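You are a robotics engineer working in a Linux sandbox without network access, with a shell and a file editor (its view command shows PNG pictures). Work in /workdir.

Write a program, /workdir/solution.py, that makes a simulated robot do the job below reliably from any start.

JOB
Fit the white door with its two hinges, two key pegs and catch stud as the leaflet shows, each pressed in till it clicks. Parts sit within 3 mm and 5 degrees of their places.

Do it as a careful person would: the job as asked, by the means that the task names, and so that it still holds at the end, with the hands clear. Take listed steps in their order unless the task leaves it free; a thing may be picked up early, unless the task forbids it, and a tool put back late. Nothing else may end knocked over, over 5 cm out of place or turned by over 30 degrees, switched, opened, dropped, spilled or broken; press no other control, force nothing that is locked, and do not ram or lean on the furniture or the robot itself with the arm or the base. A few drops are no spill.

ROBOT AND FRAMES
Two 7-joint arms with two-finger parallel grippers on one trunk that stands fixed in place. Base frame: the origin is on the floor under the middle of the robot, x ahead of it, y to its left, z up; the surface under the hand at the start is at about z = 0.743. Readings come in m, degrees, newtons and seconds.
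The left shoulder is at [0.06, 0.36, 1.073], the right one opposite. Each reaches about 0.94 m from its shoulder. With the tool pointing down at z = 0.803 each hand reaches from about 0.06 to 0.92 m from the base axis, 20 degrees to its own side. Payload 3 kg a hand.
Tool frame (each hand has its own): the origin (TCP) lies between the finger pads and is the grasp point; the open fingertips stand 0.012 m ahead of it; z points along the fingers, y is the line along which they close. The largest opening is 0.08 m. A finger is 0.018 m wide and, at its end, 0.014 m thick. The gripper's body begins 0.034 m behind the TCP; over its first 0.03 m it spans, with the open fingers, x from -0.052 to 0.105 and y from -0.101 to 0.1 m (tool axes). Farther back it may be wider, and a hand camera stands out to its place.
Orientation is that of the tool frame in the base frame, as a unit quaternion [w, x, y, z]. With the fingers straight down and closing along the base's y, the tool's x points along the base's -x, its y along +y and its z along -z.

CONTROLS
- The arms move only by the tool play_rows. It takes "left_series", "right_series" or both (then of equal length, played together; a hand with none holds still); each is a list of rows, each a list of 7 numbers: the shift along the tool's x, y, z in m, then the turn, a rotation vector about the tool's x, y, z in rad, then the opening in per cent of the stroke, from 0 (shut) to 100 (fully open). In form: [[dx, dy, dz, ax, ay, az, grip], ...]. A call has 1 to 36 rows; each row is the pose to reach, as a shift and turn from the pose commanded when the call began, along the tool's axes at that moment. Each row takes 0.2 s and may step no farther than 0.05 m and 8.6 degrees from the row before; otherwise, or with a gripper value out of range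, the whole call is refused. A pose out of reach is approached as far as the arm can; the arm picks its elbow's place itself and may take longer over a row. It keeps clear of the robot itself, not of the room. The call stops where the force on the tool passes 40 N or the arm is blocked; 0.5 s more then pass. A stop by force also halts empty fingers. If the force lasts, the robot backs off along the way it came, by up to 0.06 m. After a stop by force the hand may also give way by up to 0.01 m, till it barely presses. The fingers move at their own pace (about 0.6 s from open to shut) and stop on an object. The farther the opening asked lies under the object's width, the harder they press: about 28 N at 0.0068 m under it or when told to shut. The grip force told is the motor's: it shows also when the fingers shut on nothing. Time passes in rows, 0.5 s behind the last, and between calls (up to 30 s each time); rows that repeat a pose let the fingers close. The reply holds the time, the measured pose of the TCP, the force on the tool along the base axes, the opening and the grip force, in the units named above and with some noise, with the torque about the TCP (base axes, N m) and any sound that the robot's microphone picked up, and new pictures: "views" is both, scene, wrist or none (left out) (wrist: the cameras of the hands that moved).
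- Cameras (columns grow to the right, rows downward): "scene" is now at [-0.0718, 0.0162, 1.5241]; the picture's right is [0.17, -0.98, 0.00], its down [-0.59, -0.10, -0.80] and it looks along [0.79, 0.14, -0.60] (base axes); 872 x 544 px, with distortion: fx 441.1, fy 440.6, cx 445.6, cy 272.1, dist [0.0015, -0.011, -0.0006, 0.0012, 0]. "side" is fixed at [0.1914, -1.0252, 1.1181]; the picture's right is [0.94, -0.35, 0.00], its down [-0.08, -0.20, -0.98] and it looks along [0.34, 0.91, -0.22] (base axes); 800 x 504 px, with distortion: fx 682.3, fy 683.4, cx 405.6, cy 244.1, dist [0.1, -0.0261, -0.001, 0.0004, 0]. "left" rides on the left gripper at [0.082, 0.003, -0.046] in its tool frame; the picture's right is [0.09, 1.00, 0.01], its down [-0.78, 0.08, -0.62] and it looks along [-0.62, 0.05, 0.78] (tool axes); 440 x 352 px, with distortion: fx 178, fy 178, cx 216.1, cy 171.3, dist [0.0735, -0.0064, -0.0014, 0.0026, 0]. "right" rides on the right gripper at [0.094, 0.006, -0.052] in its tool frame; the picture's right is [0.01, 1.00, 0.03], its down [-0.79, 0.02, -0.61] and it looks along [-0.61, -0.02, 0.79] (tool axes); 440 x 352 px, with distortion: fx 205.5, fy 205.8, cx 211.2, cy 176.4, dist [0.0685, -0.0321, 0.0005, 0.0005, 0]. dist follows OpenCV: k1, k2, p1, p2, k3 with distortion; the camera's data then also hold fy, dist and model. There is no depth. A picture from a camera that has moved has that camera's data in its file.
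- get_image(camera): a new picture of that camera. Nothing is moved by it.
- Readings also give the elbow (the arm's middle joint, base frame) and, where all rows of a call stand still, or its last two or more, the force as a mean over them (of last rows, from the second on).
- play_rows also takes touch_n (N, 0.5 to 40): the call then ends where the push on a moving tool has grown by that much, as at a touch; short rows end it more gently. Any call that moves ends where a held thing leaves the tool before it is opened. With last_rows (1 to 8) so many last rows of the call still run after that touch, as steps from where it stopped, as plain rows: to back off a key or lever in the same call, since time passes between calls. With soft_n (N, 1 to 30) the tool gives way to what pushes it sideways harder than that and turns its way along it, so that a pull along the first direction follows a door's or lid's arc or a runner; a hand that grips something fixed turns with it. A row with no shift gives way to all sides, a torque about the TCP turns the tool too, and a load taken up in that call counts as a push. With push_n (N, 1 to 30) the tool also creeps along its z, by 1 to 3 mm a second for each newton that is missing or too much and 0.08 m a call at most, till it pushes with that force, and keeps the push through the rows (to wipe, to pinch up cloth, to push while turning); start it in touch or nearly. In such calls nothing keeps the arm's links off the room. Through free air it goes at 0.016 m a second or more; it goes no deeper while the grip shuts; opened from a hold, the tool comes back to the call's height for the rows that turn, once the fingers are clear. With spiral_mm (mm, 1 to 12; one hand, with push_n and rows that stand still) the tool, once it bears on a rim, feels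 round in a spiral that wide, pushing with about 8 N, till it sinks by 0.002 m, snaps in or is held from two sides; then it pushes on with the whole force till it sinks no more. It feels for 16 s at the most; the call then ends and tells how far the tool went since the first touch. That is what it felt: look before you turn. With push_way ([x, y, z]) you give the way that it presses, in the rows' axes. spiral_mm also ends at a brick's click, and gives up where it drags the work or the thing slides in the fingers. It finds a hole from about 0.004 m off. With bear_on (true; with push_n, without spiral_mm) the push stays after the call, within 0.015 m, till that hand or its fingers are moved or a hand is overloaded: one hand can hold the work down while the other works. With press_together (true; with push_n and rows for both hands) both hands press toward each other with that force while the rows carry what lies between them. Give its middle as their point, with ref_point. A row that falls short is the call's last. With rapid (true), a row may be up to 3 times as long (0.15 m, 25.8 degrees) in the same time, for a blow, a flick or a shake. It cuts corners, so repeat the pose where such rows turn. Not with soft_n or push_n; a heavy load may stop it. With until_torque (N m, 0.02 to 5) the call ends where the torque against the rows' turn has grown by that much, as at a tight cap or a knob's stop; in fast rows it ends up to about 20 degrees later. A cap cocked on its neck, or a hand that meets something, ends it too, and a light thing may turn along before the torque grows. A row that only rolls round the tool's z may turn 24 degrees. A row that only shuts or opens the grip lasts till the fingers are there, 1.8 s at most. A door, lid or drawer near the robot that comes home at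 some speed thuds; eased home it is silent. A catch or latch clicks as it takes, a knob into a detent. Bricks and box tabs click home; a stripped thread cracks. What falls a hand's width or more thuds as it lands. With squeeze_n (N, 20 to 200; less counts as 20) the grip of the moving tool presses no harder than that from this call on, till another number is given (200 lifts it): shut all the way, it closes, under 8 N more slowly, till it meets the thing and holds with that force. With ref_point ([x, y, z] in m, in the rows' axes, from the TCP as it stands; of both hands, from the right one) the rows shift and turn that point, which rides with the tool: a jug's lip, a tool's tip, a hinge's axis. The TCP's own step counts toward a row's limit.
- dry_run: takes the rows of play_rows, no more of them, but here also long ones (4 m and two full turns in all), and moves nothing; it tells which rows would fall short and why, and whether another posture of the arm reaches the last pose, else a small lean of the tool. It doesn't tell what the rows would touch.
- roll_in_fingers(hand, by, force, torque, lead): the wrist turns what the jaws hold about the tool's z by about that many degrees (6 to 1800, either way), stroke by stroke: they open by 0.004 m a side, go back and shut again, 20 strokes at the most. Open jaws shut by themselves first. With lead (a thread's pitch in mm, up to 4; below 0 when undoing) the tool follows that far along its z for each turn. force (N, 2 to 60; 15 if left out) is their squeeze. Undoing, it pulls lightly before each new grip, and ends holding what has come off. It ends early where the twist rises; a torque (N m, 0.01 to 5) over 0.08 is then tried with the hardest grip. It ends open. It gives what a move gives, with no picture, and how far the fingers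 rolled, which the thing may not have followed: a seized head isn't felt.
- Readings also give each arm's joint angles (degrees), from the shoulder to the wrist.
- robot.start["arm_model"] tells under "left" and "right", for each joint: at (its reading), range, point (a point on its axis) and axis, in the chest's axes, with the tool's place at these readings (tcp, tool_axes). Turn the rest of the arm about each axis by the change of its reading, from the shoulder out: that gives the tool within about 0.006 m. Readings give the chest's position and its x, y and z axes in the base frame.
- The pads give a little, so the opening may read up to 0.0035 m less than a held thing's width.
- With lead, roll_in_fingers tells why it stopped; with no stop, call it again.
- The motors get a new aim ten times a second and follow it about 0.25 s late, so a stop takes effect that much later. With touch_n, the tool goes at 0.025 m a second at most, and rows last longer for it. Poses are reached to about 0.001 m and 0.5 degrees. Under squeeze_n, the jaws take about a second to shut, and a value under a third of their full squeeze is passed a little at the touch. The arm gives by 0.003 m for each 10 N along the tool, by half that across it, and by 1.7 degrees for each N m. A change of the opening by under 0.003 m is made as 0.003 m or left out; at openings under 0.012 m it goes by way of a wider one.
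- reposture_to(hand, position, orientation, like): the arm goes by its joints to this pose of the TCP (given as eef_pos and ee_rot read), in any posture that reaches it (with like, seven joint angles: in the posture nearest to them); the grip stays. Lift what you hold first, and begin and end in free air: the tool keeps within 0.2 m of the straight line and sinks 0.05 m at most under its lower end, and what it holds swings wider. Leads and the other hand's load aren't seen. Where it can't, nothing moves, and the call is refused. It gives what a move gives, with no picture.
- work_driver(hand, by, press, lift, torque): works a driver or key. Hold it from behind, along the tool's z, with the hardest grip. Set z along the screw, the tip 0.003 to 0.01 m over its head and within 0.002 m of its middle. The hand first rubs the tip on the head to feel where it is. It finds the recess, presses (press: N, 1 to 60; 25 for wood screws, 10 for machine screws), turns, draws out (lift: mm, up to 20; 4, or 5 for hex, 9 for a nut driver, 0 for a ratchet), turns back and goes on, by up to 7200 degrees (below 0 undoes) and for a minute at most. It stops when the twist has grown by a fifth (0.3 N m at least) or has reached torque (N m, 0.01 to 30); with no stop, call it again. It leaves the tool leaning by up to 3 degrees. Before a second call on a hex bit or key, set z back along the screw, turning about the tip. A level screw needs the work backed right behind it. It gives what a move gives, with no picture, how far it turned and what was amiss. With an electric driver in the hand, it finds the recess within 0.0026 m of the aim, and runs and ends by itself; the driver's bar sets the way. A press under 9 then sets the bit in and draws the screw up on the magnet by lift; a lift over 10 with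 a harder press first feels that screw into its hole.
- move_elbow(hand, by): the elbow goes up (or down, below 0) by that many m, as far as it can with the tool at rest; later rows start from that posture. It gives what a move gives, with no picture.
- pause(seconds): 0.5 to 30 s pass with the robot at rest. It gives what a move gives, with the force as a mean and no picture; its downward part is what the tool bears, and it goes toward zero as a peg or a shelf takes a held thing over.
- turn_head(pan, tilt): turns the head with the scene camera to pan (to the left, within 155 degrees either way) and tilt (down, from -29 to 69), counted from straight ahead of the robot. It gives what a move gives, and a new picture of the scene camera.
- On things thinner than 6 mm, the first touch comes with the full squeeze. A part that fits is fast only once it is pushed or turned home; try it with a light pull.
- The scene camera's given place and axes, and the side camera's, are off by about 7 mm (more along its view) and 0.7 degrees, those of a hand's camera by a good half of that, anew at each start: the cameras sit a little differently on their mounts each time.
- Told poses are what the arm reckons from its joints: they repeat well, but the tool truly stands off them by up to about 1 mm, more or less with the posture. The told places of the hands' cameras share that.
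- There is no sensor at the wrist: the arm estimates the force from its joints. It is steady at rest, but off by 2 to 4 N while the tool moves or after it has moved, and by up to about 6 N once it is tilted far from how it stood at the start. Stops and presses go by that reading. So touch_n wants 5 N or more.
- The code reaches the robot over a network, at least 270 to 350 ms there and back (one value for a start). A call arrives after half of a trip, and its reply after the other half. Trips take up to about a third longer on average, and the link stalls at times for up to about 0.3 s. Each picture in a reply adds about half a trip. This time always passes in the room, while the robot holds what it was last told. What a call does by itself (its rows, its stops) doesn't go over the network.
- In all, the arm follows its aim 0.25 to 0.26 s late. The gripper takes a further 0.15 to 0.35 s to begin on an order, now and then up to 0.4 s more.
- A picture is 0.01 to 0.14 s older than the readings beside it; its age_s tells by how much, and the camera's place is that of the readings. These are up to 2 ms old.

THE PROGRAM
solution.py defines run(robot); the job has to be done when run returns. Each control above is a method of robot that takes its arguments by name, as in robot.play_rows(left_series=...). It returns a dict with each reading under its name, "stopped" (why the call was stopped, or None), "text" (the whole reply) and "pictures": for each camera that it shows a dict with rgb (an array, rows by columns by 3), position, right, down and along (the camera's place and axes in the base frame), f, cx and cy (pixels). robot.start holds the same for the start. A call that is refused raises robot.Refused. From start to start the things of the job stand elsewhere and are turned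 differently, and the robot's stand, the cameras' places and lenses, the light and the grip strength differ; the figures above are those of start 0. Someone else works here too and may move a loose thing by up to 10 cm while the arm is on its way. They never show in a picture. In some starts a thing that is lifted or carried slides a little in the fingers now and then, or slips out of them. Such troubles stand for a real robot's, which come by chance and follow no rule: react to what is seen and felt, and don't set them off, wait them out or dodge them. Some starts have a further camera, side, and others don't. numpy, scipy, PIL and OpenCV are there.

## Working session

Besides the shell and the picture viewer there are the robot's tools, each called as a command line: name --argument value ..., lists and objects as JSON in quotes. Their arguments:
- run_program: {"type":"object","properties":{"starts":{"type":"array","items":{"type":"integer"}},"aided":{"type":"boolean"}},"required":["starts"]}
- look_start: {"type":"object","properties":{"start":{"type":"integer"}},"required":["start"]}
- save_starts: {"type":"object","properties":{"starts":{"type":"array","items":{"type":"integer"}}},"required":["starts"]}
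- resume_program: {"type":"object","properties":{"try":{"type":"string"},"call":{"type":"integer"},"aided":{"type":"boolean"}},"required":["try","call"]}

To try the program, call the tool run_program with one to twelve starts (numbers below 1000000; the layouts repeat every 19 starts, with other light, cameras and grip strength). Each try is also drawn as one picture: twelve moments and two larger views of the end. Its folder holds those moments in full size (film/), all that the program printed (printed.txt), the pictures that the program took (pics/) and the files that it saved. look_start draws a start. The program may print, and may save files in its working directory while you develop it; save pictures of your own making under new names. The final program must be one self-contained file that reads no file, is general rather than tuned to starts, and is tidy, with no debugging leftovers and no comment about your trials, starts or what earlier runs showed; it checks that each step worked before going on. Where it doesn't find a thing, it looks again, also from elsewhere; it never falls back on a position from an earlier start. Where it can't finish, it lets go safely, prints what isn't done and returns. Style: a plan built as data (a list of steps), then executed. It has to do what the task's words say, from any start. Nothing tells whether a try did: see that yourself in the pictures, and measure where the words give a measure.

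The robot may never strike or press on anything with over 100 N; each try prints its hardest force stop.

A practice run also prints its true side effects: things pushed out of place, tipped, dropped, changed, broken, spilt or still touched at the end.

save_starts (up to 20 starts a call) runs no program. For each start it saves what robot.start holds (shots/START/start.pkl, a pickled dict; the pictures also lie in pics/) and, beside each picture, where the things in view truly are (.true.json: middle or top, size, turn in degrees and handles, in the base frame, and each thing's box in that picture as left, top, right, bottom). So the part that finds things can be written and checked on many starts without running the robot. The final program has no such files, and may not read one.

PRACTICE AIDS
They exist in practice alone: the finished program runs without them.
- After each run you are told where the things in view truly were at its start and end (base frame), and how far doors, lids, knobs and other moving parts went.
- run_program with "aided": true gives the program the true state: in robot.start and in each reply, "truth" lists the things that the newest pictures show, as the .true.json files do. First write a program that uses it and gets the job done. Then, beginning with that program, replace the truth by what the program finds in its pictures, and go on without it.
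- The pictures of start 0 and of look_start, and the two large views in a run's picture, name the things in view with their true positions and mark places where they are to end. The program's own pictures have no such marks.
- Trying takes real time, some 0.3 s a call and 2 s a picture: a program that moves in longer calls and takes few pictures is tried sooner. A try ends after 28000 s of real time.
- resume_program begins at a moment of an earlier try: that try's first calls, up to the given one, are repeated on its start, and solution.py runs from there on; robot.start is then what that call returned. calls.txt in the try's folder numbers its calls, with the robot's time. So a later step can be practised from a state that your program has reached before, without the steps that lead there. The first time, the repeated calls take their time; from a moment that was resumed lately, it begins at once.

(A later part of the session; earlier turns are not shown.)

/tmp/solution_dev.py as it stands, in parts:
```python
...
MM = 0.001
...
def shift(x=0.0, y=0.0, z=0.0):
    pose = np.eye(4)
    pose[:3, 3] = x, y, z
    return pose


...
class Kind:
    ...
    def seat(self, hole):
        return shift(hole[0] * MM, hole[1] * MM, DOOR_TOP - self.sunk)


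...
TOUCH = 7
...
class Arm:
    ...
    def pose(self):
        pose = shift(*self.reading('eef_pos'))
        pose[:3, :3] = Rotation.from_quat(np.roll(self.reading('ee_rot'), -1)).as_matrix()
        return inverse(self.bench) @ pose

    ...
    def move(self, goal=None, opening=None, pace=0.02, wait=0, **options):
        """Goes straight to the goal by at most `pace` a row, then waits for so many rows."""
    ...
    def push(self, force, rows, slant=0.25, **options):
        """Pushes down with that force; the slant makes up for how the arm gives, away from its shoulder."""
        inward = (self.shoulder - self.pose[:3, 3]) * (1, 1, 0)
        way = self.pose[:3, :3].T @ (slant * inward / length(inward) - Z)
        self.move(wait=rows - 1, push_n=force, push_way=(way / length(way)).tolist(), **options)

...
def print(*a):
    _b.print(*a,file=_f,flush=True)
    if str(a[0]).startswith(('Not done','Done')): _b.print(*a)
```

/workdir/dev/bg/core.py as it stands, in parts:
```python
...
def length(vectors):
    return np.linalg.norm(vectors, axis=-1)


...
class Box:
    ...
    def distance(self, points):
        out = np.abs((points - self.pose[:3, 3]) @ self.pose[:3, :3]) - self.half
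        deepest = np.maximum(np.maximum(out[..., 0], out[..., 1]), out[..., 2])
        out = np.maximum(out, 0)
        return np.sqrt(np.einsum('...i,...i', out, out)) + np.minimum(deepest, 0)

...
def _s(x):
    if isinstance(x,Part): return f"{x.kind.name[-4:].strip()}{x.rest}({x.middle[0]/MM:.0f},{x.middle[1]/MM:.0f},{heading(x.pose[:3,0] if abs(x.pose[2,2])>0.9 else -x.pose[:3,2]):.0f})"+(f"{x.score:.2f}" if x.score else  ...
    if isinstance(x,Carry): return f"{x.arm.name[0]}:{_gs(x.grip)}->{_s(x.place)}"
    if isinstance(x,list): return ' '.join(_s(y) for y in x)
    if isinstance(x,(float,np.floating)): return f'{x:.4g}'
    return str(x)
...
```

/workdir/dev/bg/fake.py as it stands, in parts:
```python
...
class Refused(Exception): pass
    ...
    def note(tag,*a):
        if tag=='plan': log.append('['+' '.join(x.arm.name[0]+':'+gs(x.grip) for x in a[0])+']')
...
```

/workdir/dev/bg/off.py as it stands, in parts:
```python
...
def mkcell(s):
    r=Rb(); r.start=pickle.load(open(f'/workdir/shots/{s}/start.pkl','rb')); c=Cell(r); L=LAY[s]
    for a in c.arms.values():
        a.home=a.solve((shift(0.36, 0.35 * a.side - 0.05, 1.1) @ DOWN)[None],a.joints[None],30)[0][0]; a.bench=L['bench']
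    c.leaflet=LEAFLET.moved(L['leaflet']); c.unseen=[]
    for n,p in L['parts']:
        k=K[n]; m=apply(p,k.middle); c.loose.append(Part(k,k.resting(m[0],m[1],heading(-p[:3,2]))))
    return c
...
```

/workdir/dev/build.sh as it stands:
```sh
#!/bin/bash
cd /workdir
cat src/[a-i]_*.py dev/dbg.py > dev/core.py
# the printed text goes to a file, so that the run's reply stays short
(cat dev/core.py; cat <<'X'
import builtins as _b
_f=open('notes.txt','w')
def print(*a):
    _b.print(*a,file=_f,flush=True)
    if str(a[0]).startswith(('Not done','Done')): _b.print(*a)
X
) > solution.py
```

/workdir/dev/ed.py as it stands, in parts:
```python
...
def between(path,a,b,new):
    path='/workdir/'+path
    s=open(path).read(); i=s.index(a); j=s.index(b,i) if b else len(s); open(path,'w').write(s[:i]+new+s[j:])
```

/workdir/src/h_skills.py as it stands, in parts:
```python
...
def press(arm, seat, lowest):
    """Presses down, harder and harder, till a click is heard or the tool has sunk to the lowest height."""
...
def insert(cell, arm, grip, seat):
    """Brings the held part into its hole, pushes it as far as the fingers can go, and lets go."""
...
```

View /tmp/a.png

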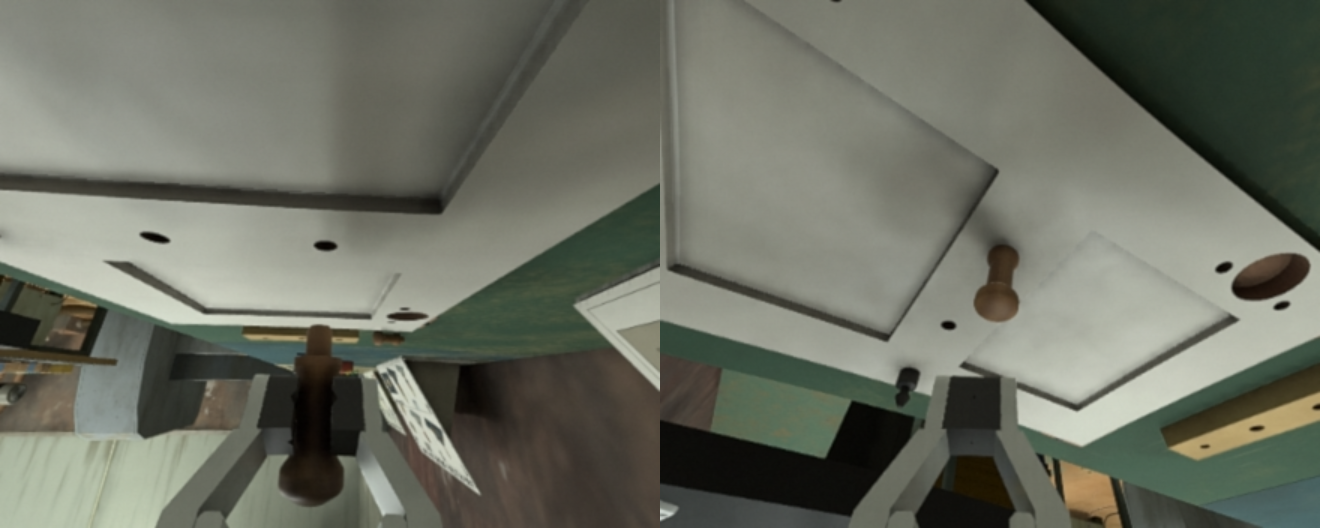

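```bash
cd /workdir && cat src/e_find.py
```

```text
# ---------------------------------------------------------------- finding the fittings

LEAST_SCORE = 0.2
FAIR_SCORE = 0.37
CLEAR_SCORE = 0.45
ON_FLOOR = (10, 10, 0, 0, 0, 25)
ANY_WAY = (10, 10, 3, 5, 5, 25)


def ramp(values, zero, one):
    return np.clip((values - zero) / (one - zero), 0, 1)


def door_white(views):
    """The colour that the door has in these views, scaled to a green of one."""
    points = level_grid((-0.11, 0.11), (-0.19, 0.19), DOOR_TOP, 0.01).reshape(-1, 3)
    colours = np.vstack([sample(view.rgb, view.project(points))[view.shows(points)] for view in views])
    colours = colours[colours.max(1) <= max(240, np.quantile(colours.max(1), 0.1))]
    return np.median((colours + 1) / (colours[:, 1:2] + 1), axis=0)


def read_cues(view, white, covers):
    """Tells for each pixel whether bare table or door is expected there, and how much it looks like a fitting."""
    size = tuple(int(n) for n in view.size)
    pixels = np.stack(np.meshgrid(np.arange(0.5, size[0], 2), np.arange(0.5, size[1], 2)), -1)
    low, high = view.on_level(pixels, 0), view.on_level(pixels, DOOR_TOP)
    door = DOOR.distance(high - 0.005 * Z) < -0.002
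    for x, y, bore in HOLES:
        door &= length(high[..., :2] - (x, y)) > bore / 2 + 0.002
    table = ((low[..., 0] > TABLE_FRONT + 0.004) & (low[..., 0] < 0.4) & (np.abs(low[..., 1] + 0.1) < 0.595)
             & ~DOOR.grown(0.002).hides(view.eye, low))
    ground = np.where(door[..., None], high, low)
    bare = view.shows(ground, [box.grown(0.002) for box in covers])
    on_rail = np.any([rail.distance(view.on_level(pixels, DOOR_TOP - 0.003)) < 0 for rail in RAILS], axis=0)
    plain = np.any([ndimage.binary_erosion(zone & bare, iterations=k, border_value=1)
                    for zone, k in ((table, 1), (door & on_rail, 2), (door & ~on_rail, 2))], axis=0)
    door, table, plain = (cv2.resize((zone & bare).astype(np.uint8), size, interpolation=cv2.INTER_NEAREST) > 0
                          for zone in (door, table, plain))
    colour = cv2.GaussianBlur(view.rgb, (0, 0), 0.6) / white.astype(np.float32) + 6
    red, tone = np.log(colour[..., 0] / colour[..., 1]), np.ones(door.shape, np.float32)
    grey = np.zeros_like(tone)
    for zone in (door, table):
        if zone.sum() > 200:
            level = np.where(zone, colour[..., 1] / np.median(colour[zone, 1]), 1)
            small = np.clip(100 * level[::4, ::4], 0, 255).astype(np.uint8)
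            nearest = ndimage.distance_transform_edt(~zone[::4, ::4], return_distances=False, return_indices=True)
            small = cv2.medianBlur(np.where(zone[::4, ::4], small, cv2.medianBlur(small, 21)[tuple(nearest)]), 25)
            tone[zone] = (100 * level / np.maximum(cv2.resize(small, size), 1))[zone]
    if table.sum() > 200:
        grey = table * ramp(red / min(np.median(red[table]), -0.15), 0.65, 0.25)
    wood, dark = ramp(red, 0.06, 0.22), ramp(tone, 0.75, 0.45)
    view.known, view.plain = (door | table).astype(np.float32), plain.astype(np.float32)
    view.cues = {PEG: wood, STUD: np.maximum(dark, grey * ramp(tone, 1.0, 0.8)) * (1 - wood)}
    view.edges = edge_field(view.rgb)


def doubled(vectors):
    """Vectors in a picture with their angles doubled, so that opposite ones are alike."""
    x, y = vectors[..., 0], vectors[..., 1]
    return np.stack([x * x - y * y, 2 * x * y], -1)


def edge_field(rgb):
    """For each pixel the doubled normal of the edge there, about 1 long for a crisp one of any contrast."""
    red, green, blue = np.log(rgb + 15).transpose(2, 0, 1)
    slopes = np.array([[ndimage.gaussian_filter(shade, blur, order=order) for order in ((0, 1), (1, 0))]
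                       for shade, blur in (((red + green + blue) / 3, 0.7), (1.7 * (red - green), 1.1))]).transpose(0, 2, 3, 1)
    power = cv2.GaussianBlur((slopes ** 2).sum((0, 3)), (0, 0), 2.2)
    return cv2.GaussianBlur(doubled(slopes).sum(0), (0, 0), 1) / (power + np.median(power) + 4e-4)[..., None]


def creases(view, pose):
    """Points on the edges of a hinge that face the view (in its frame), with their normals in the picture."""
    eye = apply(inverse(pose), view.eye)
    points, along = np.hsplit(HINGE_EDGES[~np.any([box.hides(eye, HINGE_EDGES[:, :3]) for box in HINGE_CORE], 0)], 2)
    along = view.project(apply(pose, points + MM * along)) - view.project(apply(pose, points))
    keep = length(along) > 0.4 * MM * view.focus[0] / length(points - eye)
    return points[keep], (along[:, ::-1] * (1, -1))[keep] / length(along[keep])[:, None]


def outline(view, kind, pose, count=270):
    """Points on the part's outline in the view (in the part's frame), with their outward normals in the picture."""
    corners = np.split(view.project(apply(pose, kind.points)), np.cumsum([len(p) for p in kind.pieces])[:-1])
    starts, ends, normals, owners, planes = [], [], [], [], []
    for k, (piece, pixels) in enumerate(zip(kind.pieces, corners)):
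        hull = cv2.convexHull(pixels.astype(np.float32), returnPoints=False).ravel()
        sides = pixels[np.roll(hull, -1)] - pixels[hull]
        starts.append(piece[hull])
        ends.append(piece[np.roll(hull, -1)])
        normals.append(sides[:, ::-1] * (1, -1))
        owners.append(np.full(len(hull), k))
        outward = normals[-1] / (length(sides)[:, None] + 1e-9)
        planes.append((k, outward, (outward * pixels[hull]).sum(1)))
    starts, ends, normals, owners = (np.concatenate(x) for x in (starts, ends, normals, owners))
    run = np.cumsum(length(normals))
    marks = np.linspace(0, run[-1], count, endpoint=False)
    side = np.searchsorted(run, marks, side='right')
    share = 1 - (run[side] - marks) / length(normals[side])
    points = starts[side] + share[:, None] * (ends[side] - starts[side])
    pixels, keep = view.project(apply(pose, points)), np.ones(len(points), bool)
    for k, outward, offsets in planes:
        keep &= (owners[side] == k) | ((pixels @ outward.T - offsets).max(1) > 0.05 * np.sign(owners[side] - k))
    return points[keep], (normals[side] / length(normals[side])[:, None])[keep]


def trace(view, kind, pose, covers, reach, by_colour):
    """Seeks the part's true outline across the expected one.

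    Returns the outline's points and normals, where each was found, how clear its edge is and how well its colours fit.
    """
    points, normals = creases(view, pose) if kind is HINGE else outline(view, kind, pose)
    toward = view.eye - apply(pose, kind.middle)
    seen = view.shows(apply(pose, points) + 0.02 * toward, covers)
    points, normals = points[seen], normals[seen]
    if len(points) < 8:
        return None
    reach = max(reach * view.focus[0] / length(toward), 1.5)
    steps = 0.5 * np.arange(-int(2 * reach) - 6, int(2 * reach) + 7)
    lines = view.project(apply(pose, points))[:, None] + steps[:, None] * normals[:, None]
    if kind is HINGE:
        edge = (sample(view.edges, lines) * doubled(normals)[:, None]).sum(-1) * (0.6 + 1.2 * sample(view.plain, lines))
        merit, likeness = np.tanh(edge / 2), np.tanh(edge)
    else:
        along = normals[:, None, ::-1] * (1, -1)
        colours = np.log(np.mean([sample(view.rgb, lines + k * along) for k in (-1, 0, 1)], axis=0) + 60)
        edge = length(ndimage.gaussian_filter1d(colours, 1.2, axis=1, order=1)) / 0.03
        cue = (sample(view.cues[kind].astype(np.float32), lines) - 0.5) * sample(view.known, lines)
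        likeness = ndimage.correlate1d(cue, [1] * 6 + [0] + [-1] * 6, axis=1, mode='nearest') / 6
        merit = np.tanh(edge / 3) * (1 + 0.6 * likeness) + by_colour * likeness
    merit *= np.exp(-0.5 * (steps / reach) ** 2) * (np.abs(steps) <= reach)
    rows, k = np.arange(len(points)), merit.argmax(1).clip(2, len(steps) - 3)
    k += np.stack([edge[rows, k + n] for n in (-1, 0, 1)]).argmax(0) - 1
    before, peak, after = (edge[rows, k + n] for n in (-1, 0, 1))
    finer = np.clip((after - before) / (2 * np.maximum(2 * peak - before - after, 1e-6)), -1, 1)
    found = lines[rows, k] + 0.5 * finer[:, None] * normals
    return points, normals, found, np.tanh(peak).clip(0), likeness[:, len(steps) // 2], seen.mean()


def fit_part(views, part, covers, freedom, frame=None, reaches=(6, 4, 2.5, 1.5)):
    """Moves the part till its outline matches the views.

    `freedom` tells how far (mm, degrees) it may go along and about the axes of `frame`.
    """
    frame = shift(*part.middle) if frame is None else frame
    freedom, local = np.array(freedom, float), inverse(frame) @ part.pose
    free, values = np.flatnonzero(freedom), np.zeros(6)

    def misfit(values):
        pose = frame @ nudge(values) @ local
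        return np.concatenate([((view.project(apply(pose, t[0])) - t[2]) * t[1]).sum(1) for view, t in traces])

    for reach in reaches:
        pose = frame @ nudge(values) @ local
        traces = [(view, trace(view, part.kind, pose, covers, reach * MM, 0.2 * max(reach - 2, 0))) for view in views]
        traces = [(view, t) for view, t in traces if t]
        if not traces:
            return Part(part.kind, part.pose, part.rest, 0.0)
        clear = np.concatenate([t[3] for _, t in traces])
        errors = misfit(values)
        slopes = np.stack([(misfit(values + 0.1 * np.eye(6)[k]) - errors) / 0.1 for k in free], 1)
        change, prior = np.zeros(len(free)), 1 / freedom[free] ** 2
        for scale in (1, 0.6, 0.4, 0.3):
            weights = clear / (1 + ((errors + slopes @ change) / (scale * reach)) ** 2)
            change = -np.linalg.solve((slopes.T * weights) @ slopes + np.diag(prior),
                                      (slopes.T * weights) @ errors + prior * values[free])
        values[free] += change
    scores = (clear * np.exp(-0.5 * (misfit(values) / 0.6) ** 2) + np.concatenate([t[4] for _, t in traces])) / 2
    score = scores.mean()
    if part.kind is HINGE:
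        on_cup = np.concatenate([t[0][:, 2] < 0.028 for _, t in traces])
        score = 1.4 * np.sqrt(np.prod([max(0, scores[zone].sum()) / (zone.sum() + 1) for zone in (on_cup, ~on_cup)]))
    amount = min(1.0, sum(t[5] for _, t in traces) / 0.6)
    return Part(part.kind, frame @ nudge(values) @ local, part.rest, amount * score)


def likely_places(views, kind, xs, ys, count):
    """The resting parts that best explain the colours seen within these bounds."""
    cell, pad = 0.002, 0.06
    grid = level_grid((xs[0] - pad, xs[1] + pad), (ys[0] - pad, ys[1] + pad), 0, cell)
    grid[DOOR.distance(grid + MM * Z) < 0, 2] = (PANEL_TOP + DOOR_TOP) / 2
    places = []
    for rest, pose in enumerate(kind.rests):
        standing = abs(pose[2, 2]) > 0.9
        total, weight = 0, 0.7
        for height in (0.1, 0.5, 0.8) if standing else (0.55,):
            points = grid + height * apply(pose, kind.points)[:, 2].max() * Z
            for view in views:
                pixels = view.project(points)
                known = sample(view.known, pixels, cv2.BORDER_CONSTANT)
                total, weight = total + known * sample(view.cues[kind].astype(np.float32), pixels), weight + known
        yaws, matches = range(0, 360, 360 if standing else 10), []
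        for yaw in yaws:
            shape = np.zeros((61, 61), np.uint8)
            for piece in kind.pieces:
                corners = (apply(turn(Z, yaw) @ pose, piece)[:, 1::-1] + pad) / cell
                cv2.fillConvexPoly(shape, cv2.convexHull((16 * corners).astype(np.int32)), 1, shift=4)
            ring = cv2.dilate(shape, np.ones((7, 7))) - shape
            stencil = (shape / shape.sum() - 0.7 * ring / ring.sum()).astype(np.float32)
            matches.append(cv2.matchTemplate(total / weight, stencil, cv2.TM_CCORR))
        best, best_yaw = np.max(matches, axis=0), np.argmax(matches, axis=0)
        peaks = np.argwhere((best == ndimage.maximum_filter(best, 9)) & (best > 0.15))
        for i, j in sorted(peaks, key=lambda ij: -best[tuple(ij)])[:count]:
            x, y = grid[i, j, :2] + pad
            flips = (0,) if standing else (0, 180)
            places += [Part(kind, kind.resting(x, y, yaws[best_yaw[i, j]] + flip, rest), rest) for flip in flips]
    return places


def edge_volume(views, grid, heights, ways):
    """For each way, height and point of the grid, how well an edge along that way there agrees with the views."""
    volume = np.zeros((len(heights), *grid.shape[:2], len(ways) + 1), np.float32)
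    for view in views:
        flat = (np.stack(np.meshgrid(*map(np.arange, view.size)), -1) - view.centre) / view.focus
        spins = [doubled(way[:2] - flat * way[2]) for way in ways @ view.pose[:3, :3]]
        votes = [np.tanh(-1.5 * (view.edges * spin).sum(-1) / (length(spin) + 0.05)) for spin in spins]
        votes = (np.stack([*votes, view.plain], -1) * view.plain[..., None]).astype(np.float32)
        near = np.nonzero(length(grid - view.eye) < 0.42)
        for layer, height in zip(volume, heights):
            pixels = view.project(grid[near] + height * Z).round().astype(int)
            inside = ((pixels >= 0) & (pixels < view.size)).all(-1)
            layer[near[0][inside], near[1][inside]] += votes[pixels[inside, 1], pixels[inside, 0]]
    return [volume[..., k] / (volume[..., -1] + 0.5) for k in range(len(ways))]


def likely_hinges(views, xs, ys, count):
    """The resting hinges that best explain the edges seen within these bounds."""
    cell, pad = 0.003, 20
    grid = level_grid(*(np.add(bounds, (-pad * cell, pad * cell)) for bounds in (xs, ys)), 0, cell)
    ways = np.array([Z, *(turn(Z, yaw)[:3, 0] for yaw in np.arange(0, 180, 22.5))])
    volume = edge_volume(views, grid, np.arange(0, DOOR_TOP + HINGE.tall + 2 * cell, cell), ways)
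    spots, yaws, places = grid[pad:-pad, pad:-pad], range(0, 360, 6), []
    outside = (np.abs(spots[..., :2]) - DOOR.half[:2]).max(-1)
    floors = [(0, outside > 0), (0.006, abs(outside) < 0.04), (PANEL_TOP, outside < 0.03), (DOOR_TOP, outside < 0.01)]
    for rest, pose in enumerate(HINGE.rests):
        eyes = apply(inverse(pose), [(x, y, 0.25) for x, y in circle(0.12)[1::6]])
        hidden = np.any([[box.hides(eye, HINGE_EDGES[:, :3]) for eye in eyes] for box in HINGE_CORE], 0).mean(0)
        edges, peaks = HINGE_EDGES[hidden < 0.6][::2], []
        for floor, zone in floors:
            if not zone.any():
                continue
            rows, columns = ndimage.find_objects(zone.astype(int))[0]
            matches = []
            for yaw in yaws:
                placed = shift(z=floor) @ turn(Z, yaw) @ pose
                nearness = np.abs(edges[:, 3:] @ placed[:3, :3].T @ ways.T)
                cells = np.c_[nearness.argmax(1), (apply(placed, edges[:, :3]) / cell).round().astype(int) + (pad, pad, 0)]
                cells = cells[nearness.max(1) > 0.85]
                matches.append(sum(volume[way][k, i:, j:][rows, columns] for way, i, j, k in cells) / len(cells))
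            best, best_yaw = np.max(matches, axis=0) * zone[rows, columns], np.argmax(matches, axis=0)
            peaks += [(best[i, j], *spots[rows, columns][i, j, :2], yaws[best_yaw[i, j]])
                      for i, j in np.argwhere((best == ndimage.maximum_filter(best, 9)) & (best > 0.1))]
        places += [Part(HINGE, HINGE.resting(*peak[1:], rest), rest) for peak in sorted(peaks)[-3 * count:]]
    return places


def overlap(a, b):
    """Whether two parts would have to share their room."""
    cores = [np.vstack([apply(box.pose, np.outer((-0.6, 0, 0.6), Z * box.half)) for box in part.boxes()])
             for part in (a, b)]
    return min(clearance(cores[0][None], b.boxes())[0], clearance(cores[1][None], a.boxes())[0]) < -MM


def nearest_views(views, part):
    return sorted((view for view in views if view.shows(part.middle)), key=lambda view: length(view.eye - part.middle))[:5]


def find_parts(views, kinds, xs, ys, covers, count):
    """The parts of these kinds that lie within the bounds, the clearest first."""
    fits = []
    for kind in kinds:
        for guess in likely_hinges(views, xs, ys, count) if kind is HINGE else likely_places(views, kind, xs, ys, count):
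            near = nearest_views(views, guess)
            part = fit_part(near, guess, covers, ON_FLOOR, reaches=(6, 4, 2.5))
            if part.score > LEAST_SCORE / 2:
                part = fit_part(near, rested(part), covers, ON_FLOOR, reaches=(2.5, 1.5))
                doubt = 0.04 * (part.rest > STANDING)
                fits.append(replace(part, score=part.score - doubt))
                if len(near) > 1 and part.score > LEAST_SCORE:
                    leaning = fit_part(near, part, covers, ANY_WAY)
                    points = apply(leaning.pose, kind.points)
                    if strayed(part, leaning) > 0.004 and (points[:, 2] > floor_under(points) - 0.004).all():
                        fits.append(replace(leaning, score=min(leaning.score - doubt - 0.06, 0.42 + leaning.score / 10)))
    parts = []
    for part in sorted(fits, key=lambda part: -part.score):
        shaded = clearance(part.middle[None, None], [box for other in parts for box in other.boxes()])[0] < 0.012
        if part.score > (CLEAR_SCORE if shaded else LEAST_SCORE) and not any(overlap(part, other) for other in parts):
            parts.append(part)
    return parts


def find_leaflet(views):
    """The pose of the middle of the leaflet's lower edge."""
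    board = turn(Y, LEAFLET_LEAN)
    rim = [((0, y, 0), -Z) for y in np.linspace(-0.2, 0.2, 21)]
    rim += [((0, 0.21 * side, z), side * Y) for z in np.linspace(0.01, 0.2, 8) for side in (-1, 1)]
    points, outward = (np.array(x, float) for x in zip(*rim))
    whites = [np.log(view.rgb.min(2) + 30) for view in views]

    def merit(guesses, width):
        poses = np.array([shift(x, y) @ turn(Z, yaw) @ board for x, y, yaw in guesses])
        inside, outside = (apply(poses, points + s * width * outward) for s in (-1, 1))
        total = 0
        for view, white in zip(views, whites):
            seen = view.shows(apply(poses, points), [DOOR.grown(0.002)]) & ~DOOR.hides(view.eye, outside)
            step = sample(white, view.project(inside)) - sample(white, view.project(outside))
            total = total + (seen * np.clip(step, -0.5, 0.5)).sum(1)
        return total

    best = np.array([0.23, 0, 0])
    for counts, steps in (((11, 5, 6), (0.01, 0.04, 3)), ((2, 5, 2), (0.004, 0.008, 1)), ((2, 2, 2), (0.001, 0.003, 0.3))):
        guesses = best + np.array(list(itertools.product(*(range(-n, n + 1) for n in counts)))) * steps
        best = guesses[merit(guesses, 0.002 + steps[0]).argmax()]
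    return shift(*best[:2]) @ turn(Z, best[2])
```

```bash
cd /workdir && grep -h "push.*snap" runs/01[89]*/notes.txt runs/020*/notes.txt | awk '{print $4}' | sort | uniq -c
cat > /tmp/e1.py <<'E'
from ed import *
between('src/h_skills.py','def press(arm','def insert(','''def press(arm, seat, lowest):
    """Presses down, harder and harder, till a click is heard or the tool has sunk so low; then eases off."""
    for force in (12, 18, 24, 30, 30):
        if not seat.home and arm.pose[2, 3] > lowest:
            arm.push(force, 7)
            note('push', arm, force)
    if not seat.home and arm.pose[2, 3] > lowest:
        arm.move(shift(z=-0.002) @ arm.pose, pace=0.4 * MM, wait=3)
        note('push', arm, 34)
    if arm.force[2] > TOUCH:
        arm.push(5, 6)


''')
E
cat dev/ed.py; cd dev && PYTHONPATH=.:$PYTHONPATH python /tmp/e1.py; grep -n -A18 "^def press(" ../src/h_skills.py; cat fake.py; tail -3 bg/o1.txt; grep -E 'FAIL|TROUBLE|SHORT' bg/o1.txt | cut -c1-250
```

```text
      2 12
     63 18
     45 24
def sub(path,old,new):
    path='/workdir/'+path
    s=open(path).read(); assert s.count(old)==1,(path,old,s.count(old)); open(path,'w').write(s.replace(old,new))
def between(path,a,b,new):
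    path='/workdir/'+path
    s=open(path).read(); i=s.index(a); j=s.index(b,i) if b else len(s); open(path,'w').write(s[:i]+new+s[j:])
164:def press(arm, seat, lowest):
165-    """Presses down, harder and harder, till a click is heard or the tool has sunk so low; then eases off."""
166-    for force in (12, 18, 24, 30, 30):
167-        if not seat.home and arm.pose[2, 3] > lowest:
168-            arm.push(force, 7)
169-            note('push', arm, force)
170-    if not seat.home and arm.pose[2, 3] > lowest:
171-        arm.move(shift(z=-0.002) @ arm.pose, pace=0.4 * MM, wait=3)
172-        note('push', arm, 34)
173-    if arm.force[2] > TOUCH:
174-        arm.push(5, 6)
175-
176-
177-def insert(cell, arm, grip, seat):
178-    """Brings the held part into its hole, pushes it as far as the fingers can go, and lets go."""
179-    kind = seat.kind
180-    reach = arm.choose(ways_to_insert(seat, grip), cell.obstacles(), SNUG)
181-    arm.travel(reach.posture)
182-    if kind is not HINGE:
"""kinematic rehearsal with perception stubbed: python fake.py first last step"""
import core
from off import *
from core import _s
class Refused(Exception): pass
def rehearse(seed,verbose=False):
    rng=np.random.default_rng(seed); c=mkcell(seed%19); c.robot.Refused=Refused; c.state=dict(c.state); c.state['stopped']=None
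    if seed>=19:
        parts=[]
        for k in (HINGE,HINGE,PEG,PEG,STUD):
            while 1:
                x=rng.uniform(-0.165,0.19); y=rng.uniform(0.24,0.39) if k is HINGE else rng.uniform(-0.41,-0.12)
                p=Part(k,shift(x,y)@turn(Z,rng.uniform(0,360))@k.rests[0]); sk=p.skin()
                if sk[:,0].min()>-0.19 and min(length((p.middle-a.shoulder)[:2]) for a in c.arms.values())<0.89 and clearance(sk[None],[DOOR,*JIG,c.leaflet]+[b for q in parts for b in q.boxes()])[0]>0.008: break
            parts.append(p)
        c.loose=parts
    def setj(a,j):
        P=a.bench@a.chain(j)[0][0]; n=a.name
        c.state.update({n+'_joint angles':np.array(j),n+'_eef_pos':P[:3,3],n+'_ee_rot':np.roll(Rotation.from_matrix(P[:3,:3]).as_quat(),1)})
    for a in c.arms.values(): setj(a,a.home)
    log=[]; high=[0]
    def call(control,**k):
        if control=='reposture_to':
            a=c.arms[k['hand']]; setj(a,k['like'])
            if a.load: high[0]=max(high[0],a.pose[2,3])
        elif control=='play_rows':
            a=c.arms['left' if 'left_series' in k else 'right']; r=np.array(k[a.name+'_series'][-1])
            goal=a.pose@nudge([*r[:3]/MM,*np.degrees(r[3:6])]); j,room=a.solve(goal[None],a.joints[None],12)
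            if gap(a.chain(j)[0][0],goal)[0]>0.003: log.append(f'SHORT{gap(a.chain(j)[0][0],goal)[0]/MM:.0f}')
            setj(a,j[0]); c.state[a.name+'_width']=max(r[6]/100*STROKE,getattr(a,'w',0)) 
            if r[6]>0: a.w=0
            if k.get('push_n',0)>12: c.seat_at_work.home=True
        return c.state
    c.call=call; c.study=lambda a,v:v
    Arm.snap=lambda s,m=0:None
    def shut(a,w): a.w=w-0.001; a.move(opening=0)
    def lower(a,goal,early,beyond): a.move(goal); return beyond>0
    Arm.shut,Arm.lower=shut,lower
    core.locate=lambda cell,views,part,span:replace(part,score=0.8)
    core.fit_part=lambda views,part,*a,**k:replace(part,score=0.8)
    core.hole_centre=lambda v,h:h[:2]
    def survey(cell): cell.unseen=[]
    core.survey=survey
    def note(tag,*a):
        if tag=='plan': log.append('['+' '.join(x.arm.name[0]+':'+gs(x.grip) for x in a[0])+']')
    core.note=note; core.print=lambda *a:log.append('TROUBLE '+str(a[0]))
    start=' '.join(_s(p) for p in c.loose)
    ok=all(attempt(c,t,f,a) for t,f,*a in PLAN[4:])
    bad=not ok or any(l.startswith(('TR','SH','[]')) for l in log)
    print(seed,'ok' if ok else 'FAIL',f'high {high[0]:.2f}',*((start,*log,'LEFT',_s(c.loose)) if bad or verbose else ()),flush=True)
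    return c
if __name__=='__main__':
    core.ATTEMPTS=3
    for s in range(*map(int,sys.argv[1:4])): rehearse(s)
99 ok high 0.19
100 ok high 0.19
101 ok high 0.18
78 FAIL high 0.10 inge0(-16,377,-173) inge0(132,296,-155) peg0(162,-273,-61) peg0(128,-368,-145) stud0(-74,-374,-46) [r:w16z20a60/0] [r:w13z31a118/0 l:w13z30a30/0] [] TROUBLE fit the near key peg: neither hand gets at the key peg [] TROUBLE fit the n
83 FAIL high 0.00 inge0(-56,291,89) inge0(150,301,134) peg0(145,-378,129) peg0(38,-400,135) stud0(168,-137,64) [] TROUBLE fit the catch stud: neither hand gets at the catch stud [] TROUBLE fit the catch stud: neither hand gets at the catch stud [] TR
87 ok high 0.18 inge0(38,358,62) inge0(-58,379,1) peg0(-148,-385,-42) peg0(-148,-295,16) stud0(-47,-384,2) [r:w16z20a50/0] TROUBLE fit the catch stud: there is no free way for the right arm [l:w16z20a60/0] [l:w13z30a50/0] [l:w13z30a30/0] [l:w17z72a87
90 FAIL high 0.00 inge0(-33,342,-173) inge0(83,369,150) peg0(-165,-372,-59) peg0(71,-400,68) stud0(144,-290,-46) [] TROUBLE fit the catch stud: neither hand gets at the catch stud [] TROUBLE fit the catch stud: neither hand gets at the catch stud [] 
92 FAIL high 0.00 inge0(-150,263,72) inge0(11,304,166) peg0(-145,-410,40) peg0(-130,-244,18) stud0(121,-292,-124) [] TROUBLE fit the catch stud: neither hand gets at the catch stud [] TROUBLE fit the catch stud: neither hand gets at the catch stud []
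93 FAIL high 0.10 inge0(185,321,165) inge0(-11,339,20) peg0(167,-341,69) peg0(120,-332,-12) stud0(-110,-293,61) [r:w16z20a40/0] [r:w13z31a62/0 l:w13z30a30/0] [] TROUBLE fit the near key peg: neither hand gets at the key peg [] TROUBLE fit the near ke
```

```bash
cd /workdir/dev && ./build.sh && cat off.py | head -40; cat > /tmp/a.py <<'E'
from off import *
from core import _s
for seed,(x,y) in {78:(162,-273),83:(168,-137),90:(144,-290),92:(121,-292),93:(167,-341)}.items():
    c=mkcell(seed%19)
    print(seed,seed%19,[round(float(length((np.array([x,y,0])*MM-a.shoulder)[:2])),3) for a in c.arms.values()],'leaflet',round(float(c.leaflet.distance(np.array([x,y,0])*MM)),3))
for s in range(19):
    c=mkcell(s)
    print(s,' '.join(f"{_s(p)}:{min(length((p.middle-a.shoulder)[:2]) for a in c.arms.values()):.2f}" for p in c.loose))
E
PYTHONPATH=.:$PYTHONPATH python /tmp/a.py; cd ..; grep -H " look " runs/01[2-9]*/notes.txt runs/020*/notes.txt | python -c "
import sys,re
for l in sys.stdin:
    m=re.search(r' d\[(.*?)\]',l)
    if m and sum(float(x)**2 for x in m.group(1).split())>15**2: print(l.strip()[:150])
" | tail -40
```

```text
from core import *
import pickle,time,sys
np.set_printoptions(suppress=True,precision=3)
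LAY=pickle.load(open('/workdir/dev/layouts.pkl','rb')); K={k.name:k for k in COUNTS}
class Rb: pass
def mkcell(s):
    r=Rb(); r.start=pickle.load(open(f'/workdir/shots/{s}/start.pkl','rb')); c=Cell(r); L=LAY[s]
    for a in c.arms.values():
        a.home=a.solve((shift(0.36, 0.35 * a.side - 0.05, 1.1) @ DOWN)[None],a.joints[None],30)[0][0]; a.bench=L['bench']
    c.leaflet=LEAFLET.moved(L['leaflet']); c.unseen=[]
    for n,p in L['parts']:
        k=K[n]; m=apply(p,k.middle); c.loose.append(Part(k,k.resting(m[0],m[1],heading(-p[:3,2]))))
    return c
def gs(g):
    t=g.tool; p=apply(t,[0,0,PAD_MIDDLE])/MM
    return f"w{g.width/MM:.0f}z{p[2]:.0f}a{np.degrees(np.arctan2(-t[0,2],-t[2,2])):.0f}/{np.degrees(np.arcsin(t[1,2])):.0f}"
def cs(c): return f"{c.arm.name[0]}:{gs(c.grip)}->({c.place.middle[0]/MM:.0f},{c.place.middle[1]/MM:.0f},r{c.place.rest},{heading(-c.place.pose[:3,2] if c.place.rest==0 else c.place.pose[:3,0]):.0f})"
if __name__=='__main__':
  for s in map(int,sys.argv[1:]):
    c=mkcell(s)
    for kind,hole in [(STUD,STUD_HOLE)]+[(PEG,h) for h in PEG_HOLES]+[(HINGE,h) for h in CUP_HOLES]:
        t=time.time(); seat=Part(kind,kind.seat(hole),9)
        res=[(*plan_carries(c,p,seat),p) for p in c.loose if p.kind is kind]
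        cost,ch,p=min(res,key=lambda r:r[0])
        print(s,kind.name[-4:],f'{time.time()-t:.0f}s',np.round([r[0] for r in res],1),' '.join(cs(x).split('->')[0] if x.place is seat else cs(x) for x in ch),flush=True)
        c.loose.remove(p); c.fitted.append(seat)
78 2 [0.963, 0.885] leaflet 0.059
83 7 [0.999, 0.882] leaflet 0.052
90 14 [1.058, 0.889] leaflet 0.127
92 16 [0.947, 0.883] leaflet 0.085
93 17 [0.961, 0.887] leaflet 0.189
0 stud0(-87,-398,-146):0.66 peg0(-106,-296,85):0.64 peg0(-117,-252,13):0.64 inge0(72,292,-149):0.70 inge0(-105,389,-136):0.52
1 stud0(-6,-345,112):0.59 peg0(58,-327,-3):0.66 peg0(-117,-348,91):0.48 inge0(24,309,169):0.74 inge0(-145,324,58):0.57
2 stud0(40,-406,44):0.76 peg0(57,-241,-18):0.79 peg0(106,-239,137):0.83 inge0(-29,309,-55):0.57 inge0(171,306,79):0.77
3 stud0(126,-290,43):0.75 peg0(-7,-338,-18):0.61 peg0(-103,-320,59):0.52 inge0(127,255,-18):0.83 inge0(-2,321,62):0.71
4 stud0(-36,-243,133):0.72 peg0(-141,-312,68):0.60 peg0(158,-130,-28):0.88 inge0(35,305,128):0.65 inge0(-97,348,36):0.52
5 stud0(-167,-285,143):0.52 peg0(58,-227,7):0.76 peg0(35,-355,61):0.71 inge0(-19,288,-114):0.66 inge0(190,279,141):0.87
6 stud0(-35,-245,-104):0.63 peg0(109,-274,101):0.75 peg0(-34,-361,-125):0.59 inge0(121,323,46):0.86 inge0(-100,251,0):0.64
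7 stud0(-141,-290,-159):0.54 peg0(151,-238,5):0.84 peg0(-60,-236,-100):0.64 inge0(36,298,39):0.75 inge0(-98,358,-117):0.62
8 stud0(-111,-327,-105):0.55 peg0(-17,-349,-83):0.64 peg0(27,-249,159):0.70 inge0(-98,311,43):0.63 inge0(36,295,-140):0.76
9 stud0(20,-248,160):0.62 peg0(113,-328,162):0.70 peg0(104,-286,-82):0.70 inge0(-21,271,148):0.76 inge0(102,262,88):0.88
10 stud0(-141,-258,1):0.61 peg0(152,-245,-29):0.89 peg0(-93,-311,105):0.64 inge0(-75,332,34):0.57 inge0(142,291,-99):0.78
11 stud0(-22,-350,174):0.62 peg0(-86,-324,117):0.56 peg0(43,-333,171):0.68 inge0(-86,319,75):0.63 inge0(143,355,-111):0.87
12 stud0(-95,-313,12):0.61 peg0(-53,-340,147):0.65 peg0(80,-230,-74):0.80 inge0(-122,278,-135):0.49 inge0(-2,387,105):0.61
13 stud0(89,-268,-108):0.74 peg0(145,-293,54):0.79 peg0(54,-355,80):0.69 inge0(-78,280,53):0.64 inge0(46,366,-55):0.76
14 stud0(57,-407,-49):0.80 peg0(119,-250,15):0.87 peg0(42,-247,-46):0.80 inge0(-41,346,-1):0.68 inge0(28,378,-64):0.75
15 stud0(154,-337,-98):0.73 peg0(-38,-253,-154):0.56 peg0(161,-130,-10):0.79 inge0(-85,282,-104):0.66 inge0(78,365,-97):0.82
16 stud0(117,-351,108):0.87 peg0(-153,-258,120):0.63 peg0(-43,-240,-45):0.74 inge0(-35,299,117):0.62 inge0(122,334,-118):0.78
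17 stud0(-11,-229,-12):0.74 peg0(-137,-269,58):0.61 peg0(-0,-347,-132):0.72 inge0(72,343,45):0.69 inge0(-63,278,-177):0.55
18 stud0(74,-366,5):0.80 peg0(123,-315,-29):0.85 peg0(-137,-338,-44):0.59 inge0(55,278,-95):0.67 inge0(-60,280,-159):0.55
runs/015_start0/notes.txt: 322 look l inge2(6,107,-85)0.30 d[10.1  5.8 16.2] r[ 17.2  -7.3 178.5] true[-0.5 -0.1  0.9] dtilt 1 w 0.08
runs/015_start0/notes.txt: 512 look l inge1(127,-95,-11)0.42 d[-37.2  21.  -15.5] r[  0.    0.  106.2] true[ 6.4 14.5 -7.4] dtilt 0 w 0.08
runs/015_start0/notes.txt: 546 look l inge1(142,-87,-87)0.25 d[-50.4  30.4 -15.2] r[ 0.   0.  30.5] true[ 6.7 13.7 -7.1] dtilt 0 w 0.08
runs/015_start9/notes.txt:  95 look l stud0(-69,-153,-26)0.62 d[  0.  -20.9 -40.4] r[-5.9  0.  -0. ] true[  0.2 -21.  -40.5] dtilt 0 w 0.0799
runs/015_start9/notes.txt: 101 look l stud0(-48,-164,-26)0.62 d[ -0.5   0.  -23.1] r[0.1 0.  0. ] true[  0.2   0.3 -23.5] dtilt 0 w 0.0799
runs/015_start9/notes.txt: 107 look l stud0(-30,-173,-26)0.75 d[ -0.   -0.1 -20.7] r[-0.3  0.  -0. ] true[  0.7   0.3 -20.3] dtilt 0 w 0.0799
runs/015_start9/notes.txt: 169 look r stud0(245,-258,-10)0.57 d[  3.2   0.5 -45.5] r[2. 0. 0.] true[  4.   -1.7 -43.6] dtilt 0 w 0.0799
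runs/019_start16/notes.txt:  89 look r stud0(1,-85,45)0.75 d[  0.  -22.1 -28.2] r[ 0.3 -0.   0. ] true[  0.2 -21.7 -27.9] dtilt 0 w 0.0799
runs/020_start116/notes.txt:  79 look r stud0(-51,-448,-62)0.54 d[-0.  31.4 95. ] r[-105.5   -0.    -0. ] true[-0.1 31.  95. ] dtilt 0 w 0.0801
runs/020_start123/notes.txt:  69 look r stud0(91,-296,-95)0.30 d[-0.  22.1 83.2] r[104.3   0.    0. ] true[  0.4  27.9 -64.6] dtilt 0 w 0.0799
runs/020_start123/notes.txt:  73 look r stud0(-66,-240,142)0.60 d[  0.   21.9 -82.8] r[-18.1   0.   -0. ] true[  0.4  21.  -82.7] dtilt 0 w 0.0799
runs/020_start123/notes.txt:  79 look r stud0(-79,-229,142)0.54 d[  0.   -0.7 -17.6] r[-0.1  0.  -0. ] true[  0.4  -1.4 -17.4] dtilt 0 w 0.0799
```

```bash
cd /workdir && sed -n '1,/RESULT/p' runs/020_start115/notes.txt | cut -c1-190; echo; sed -n '1,/RESULT/p' runs/020_start123/notes.txt | cut -c1-190
```

```text
  22 measured right 39 0.146 0.0004766 [ 0.7112 -0.0824  0.738 ]
  42 measured left 43 0.1507 -0.000361 [ 0.711  -0.0819  0.7377]
  70 survey inge0(-145,323,58)0.75 peg0(59,-327,-4)0.71 peg0(-116,-348,90)0.71 inge0(25,309,170)0.70 stud0(-5,-345,112)0.70
  70 plan r:w16z20a60/0->stud0(-102,0,0)
  72 hole right [0.2 0. ]
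  74 look r stud0(-5,-345,112)0.59 d[ 0.  -0.   0.4] r[-0.1  0.  -0. ] true[ 0.   0.2 -0.2] dtilt 0 w 0.0801
  77 hover r stud0(-3,-347,124)0.45 d[ 0.  -0.8  2.7] r[11.6 -0.   0. ] true[ 0.   0.2 -0.6] dtilt 0 w 0.0441
  79 hover r stud0(-4,-347,122)0.45 d[ 0.   0.1 -0.8] r[-1.8  0.  -0. ] true[ 0.   0.4 -3.5] dtilt 0 w 0.0441
  82 look r stud0(-5,-345,112)0.57 d[ 0.   0.1 -2.9] r[-11.4   0.   -0. ] true[ 0.   0.4 -3.5] dtilt 0 w 0.0801
  85 hover r stud0(-3,-348,124)0.49 d[ 0.  -0.7  3.3] r[11.7 -0.   0. ] true[ 0.   0.4 -0.5] dtilt 0 w 0.0441
  87 hover r stud0(-3,-348,123)0.48 d[ 0.   0.  -0.1] r[-1.1 -0.  -0. ] true[ 0.   0.3 -4. ] dtilt 0 w 0.0441
  90 look r stud0(-5,-345,112)0.58 d[ 0.   0.1 -3.5] r[-11.7  -0.   -0. ] true[ 0.   0.3 -4. ] dtilt 0 w 0.0801
  93 hover r stud0(-3,-347,123)0.46 d[ 0.  -0.9  3.3] r[11.1 -0.   0. ] true[ 0.   0.3 -0.4] dtilt 0 w 0.0441
  95 hover r stud0(-3,-348,123)0.46 d[0.  0.  0.1] r[ 0. -0.  0.] true[ 0.   0.4 -3.8] dtilt 0 w 0.0441
fit the catch stud: the catch stud does not keep still
 122 standing stud0(-107,-2,-0)0.11
 122 survey inge0(-145,323,58)0.83 peg0(-116,-348,91)0.72 peg0(59,-327,-4)0.69 stud0(-5,-345,112)0.67 inge0(24,308,169)0.63 inge0(-65,-364,178)0.24
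 122 plan r:w16z20a50/0->stud0(-102,0,0)
 125 hole right [ 0.2 -0. ]
 127 look r stud0(-5,-345,112)0.64 d[ 0. -0.  0.] r[0.3 0.  0. ] true[ 0.   0.2 -0.2] dtilt 0 w 0.0801
 130 hover r stud0(-5,-345,112)0.73 d[0.  0.  0.5] r[0.1 0.  0. ] true[ 0.   0.2 -0.2] dtilt 0 w 0.0441
 134 shut r 0.016 F [-1.  1.  0.] w 0.0147 
 140 held r stud0(-102,0,180)0.31 d[-0.1  0.2  0.2] r[0. 0. 0.] true[ 0.9 -0.7 -0.6] dtilt -0 w 0.0147
 143 entered r [0.1 0.1 0.2] 0.005795 F [ 3.  4. -2.] w 0.0147 
 143 inserted r [0.1 0.1 0.2] 0.005795 F [ 3.  4. -2.] w 0.0147 
 152 top r [1.  0.4 1.4] F [-0.  1.  0.] w 0.0 stopped in row 15 (right hand): touch
 153 push r 12 F [ 0.  2. 12.] w 0.0 
 154 push r 18 F [ 2.  1. 17.] w 0.0 heard: snap
 154 top r [ 0.3  0.1 -0.2] F [ 2.  1. 17.] w 0.0 heard: snap
 155 RESULT catch stud True true[ 0.1  0.1 -0.5] dtilt 0

  22 measured right 38 0.166 0.0006446 [ 0.728  -0.1405  0.7446]
  42 measured left 43 0.1999 0.0005817 [ 0.7279 -0.1402  0.7445]
  67 survey inge0(-20,271,148)0.70 inge0(102,262,88)0.68 peg0(112,-328,161)0.68 peg0(103,-286,-82)0.64 stud0(20,-248,160)0.57
  67 plan r:w7z-1a75/0->stud0(-35,89,-0) l:w16z20a60/0->stud0(-102,0,0)
  69 look r stud0(91,-296,-95)0.30 d[-0.  22.1 83.2] r[104.3   0.    0. ] true[  0.4  27.9 -64.6] dtilt 0 w 0.0799
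  71 look r stud0(18,-250,150)0.07 d[ 0.   2.5 -0.7] r[-10.8   0.   -0. ] true[  0.4  24.2 -73.3] dtilt 0 w 0.0799
  71 look r stud0(19,-249,146)0.06 d[ 0.   1.3 -0.2] r[-14.6   0.   -0. ] true[  0.4  24.2 -73.3] dtilt 0 w 0.0799
  73 look r stud0(-66,-240,142)0.60 d[  0.   21.9 -82.8] r[-18.1   0.   -0. ] true[  0.4  21.  -82.7] dtilt 0 w 0.0799
  76 hover r stud0(-74,-233,142)0.44 d[  0.   -0.8 -11.4] r[-0. -0. -0.] true[  0.4  -0.7 -11.6] dtilt 0 w 0.0343
  79 look r stud0(-79,-229,142)0.54 d[  0.   -0.7 -17.6] r[-0.1  0.  -0. ] true[  0.4  -1.4 -17.4] dtilt 0 w 0.0799
  79 plan r:w16z17a90/0->stud0(-35,89,-0) r:w16z20a60/0->stud0(-102,0,0)
  81 look r stud0(-79,-229,141)0.41 d[ 0.   0.1 -0.2] r[-1.6  0.  -0. ] true[ 0.4 -0.7  0.1] dtilt 0 w 0.0799
  83 look r stud0(-79,-229,142)0.45 d[0.  0.2 0.1] r[-0.5  0.  -0. ] true[ 0.4 -0.7  0.1] dtilt 0 w 0.0799
  86 hover r stud0(-80,-229,137)0.41 d[ 0.   0.2 -1.2] r[-4.3  0.  -0. ] true[ 0.4 -0.9  0.1] dtilt 0 w 0.0373
  90 shut r 0.016 F [-1.  1. -1.] w 0.0149 
  94 down r [0.4 0.  0.4] F [-0.  1.  0.] w 0.0149 stopped in row 11 (right hand): touch
 100 hole right [0.  0.3]
 102 look r stud0(-34,88,-0)0.61 d[ 0.  -0.7 -0.8] r[-0.1  0.  -0. ] true[-0.6 -0.4 -0.9] dtilt 0 w 0.0799
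 105 hover r stud0(-37,90,-11)0.55 d[0.  1.2 2.5] r[-10.7   0.   -0. ] true[-0.6  0.3 -0.1] dtilt 0 w 0.0439
 107 hover r stud0(-37,89,-11)0.54 d[ 0.  -0.1 -0.2] r[0.2 0.  0. ] true[-0.6 -0.4 -2.7] dtilt 0 w 0.0439
 110 look r stud0(-34,89,0)0.61 d[ 0.  -0.2 -2.9] r[11. -0.  0.] true[-0.6 -0.4 -2.7] dtilt 0 w 0.0799
 113 hover r stud0(-34,89,2)0.47 d[ 0.  -0.1  0.2] r[2.2 0.  0. ] true[-0.6 -0.1  0.2] dtilt 0 w 0.0439
 117 shut r 0.016 F [ 1.  1. -1.] w 0.0145 
 121 held r stud0(-101,-0,150)0.66 d[-0.3  0.1 -5.3] r[0. 0. 0.] true[-0.1 -0.1 -0.5] dtilt -0 w 0.0145
 124 entered r [ 0.3  0.1 -0.4] 0.006832 F [-1.  2.  0.] w 0.0145 
 124 inserted r [ 0.3  0.1 -0.4] 0.006832 F [-1.  2.  0.] w 0.0145 
 131 top r [0.7 0.4 1.5] F [-0.  1. -1.] w 0.0 stopped in row 15 (right hand): touch
 132 push r 12 F [-0.  0. 12.] w 0.0 heard: snap
 132 top r [ 0.2 -0.1 -0.1] F [-0.  0. 12.] w 0.0 heard: snap
 133 RESULT catch stud True true[ 0.4 -0.1 -0.1] dtilt 0
```

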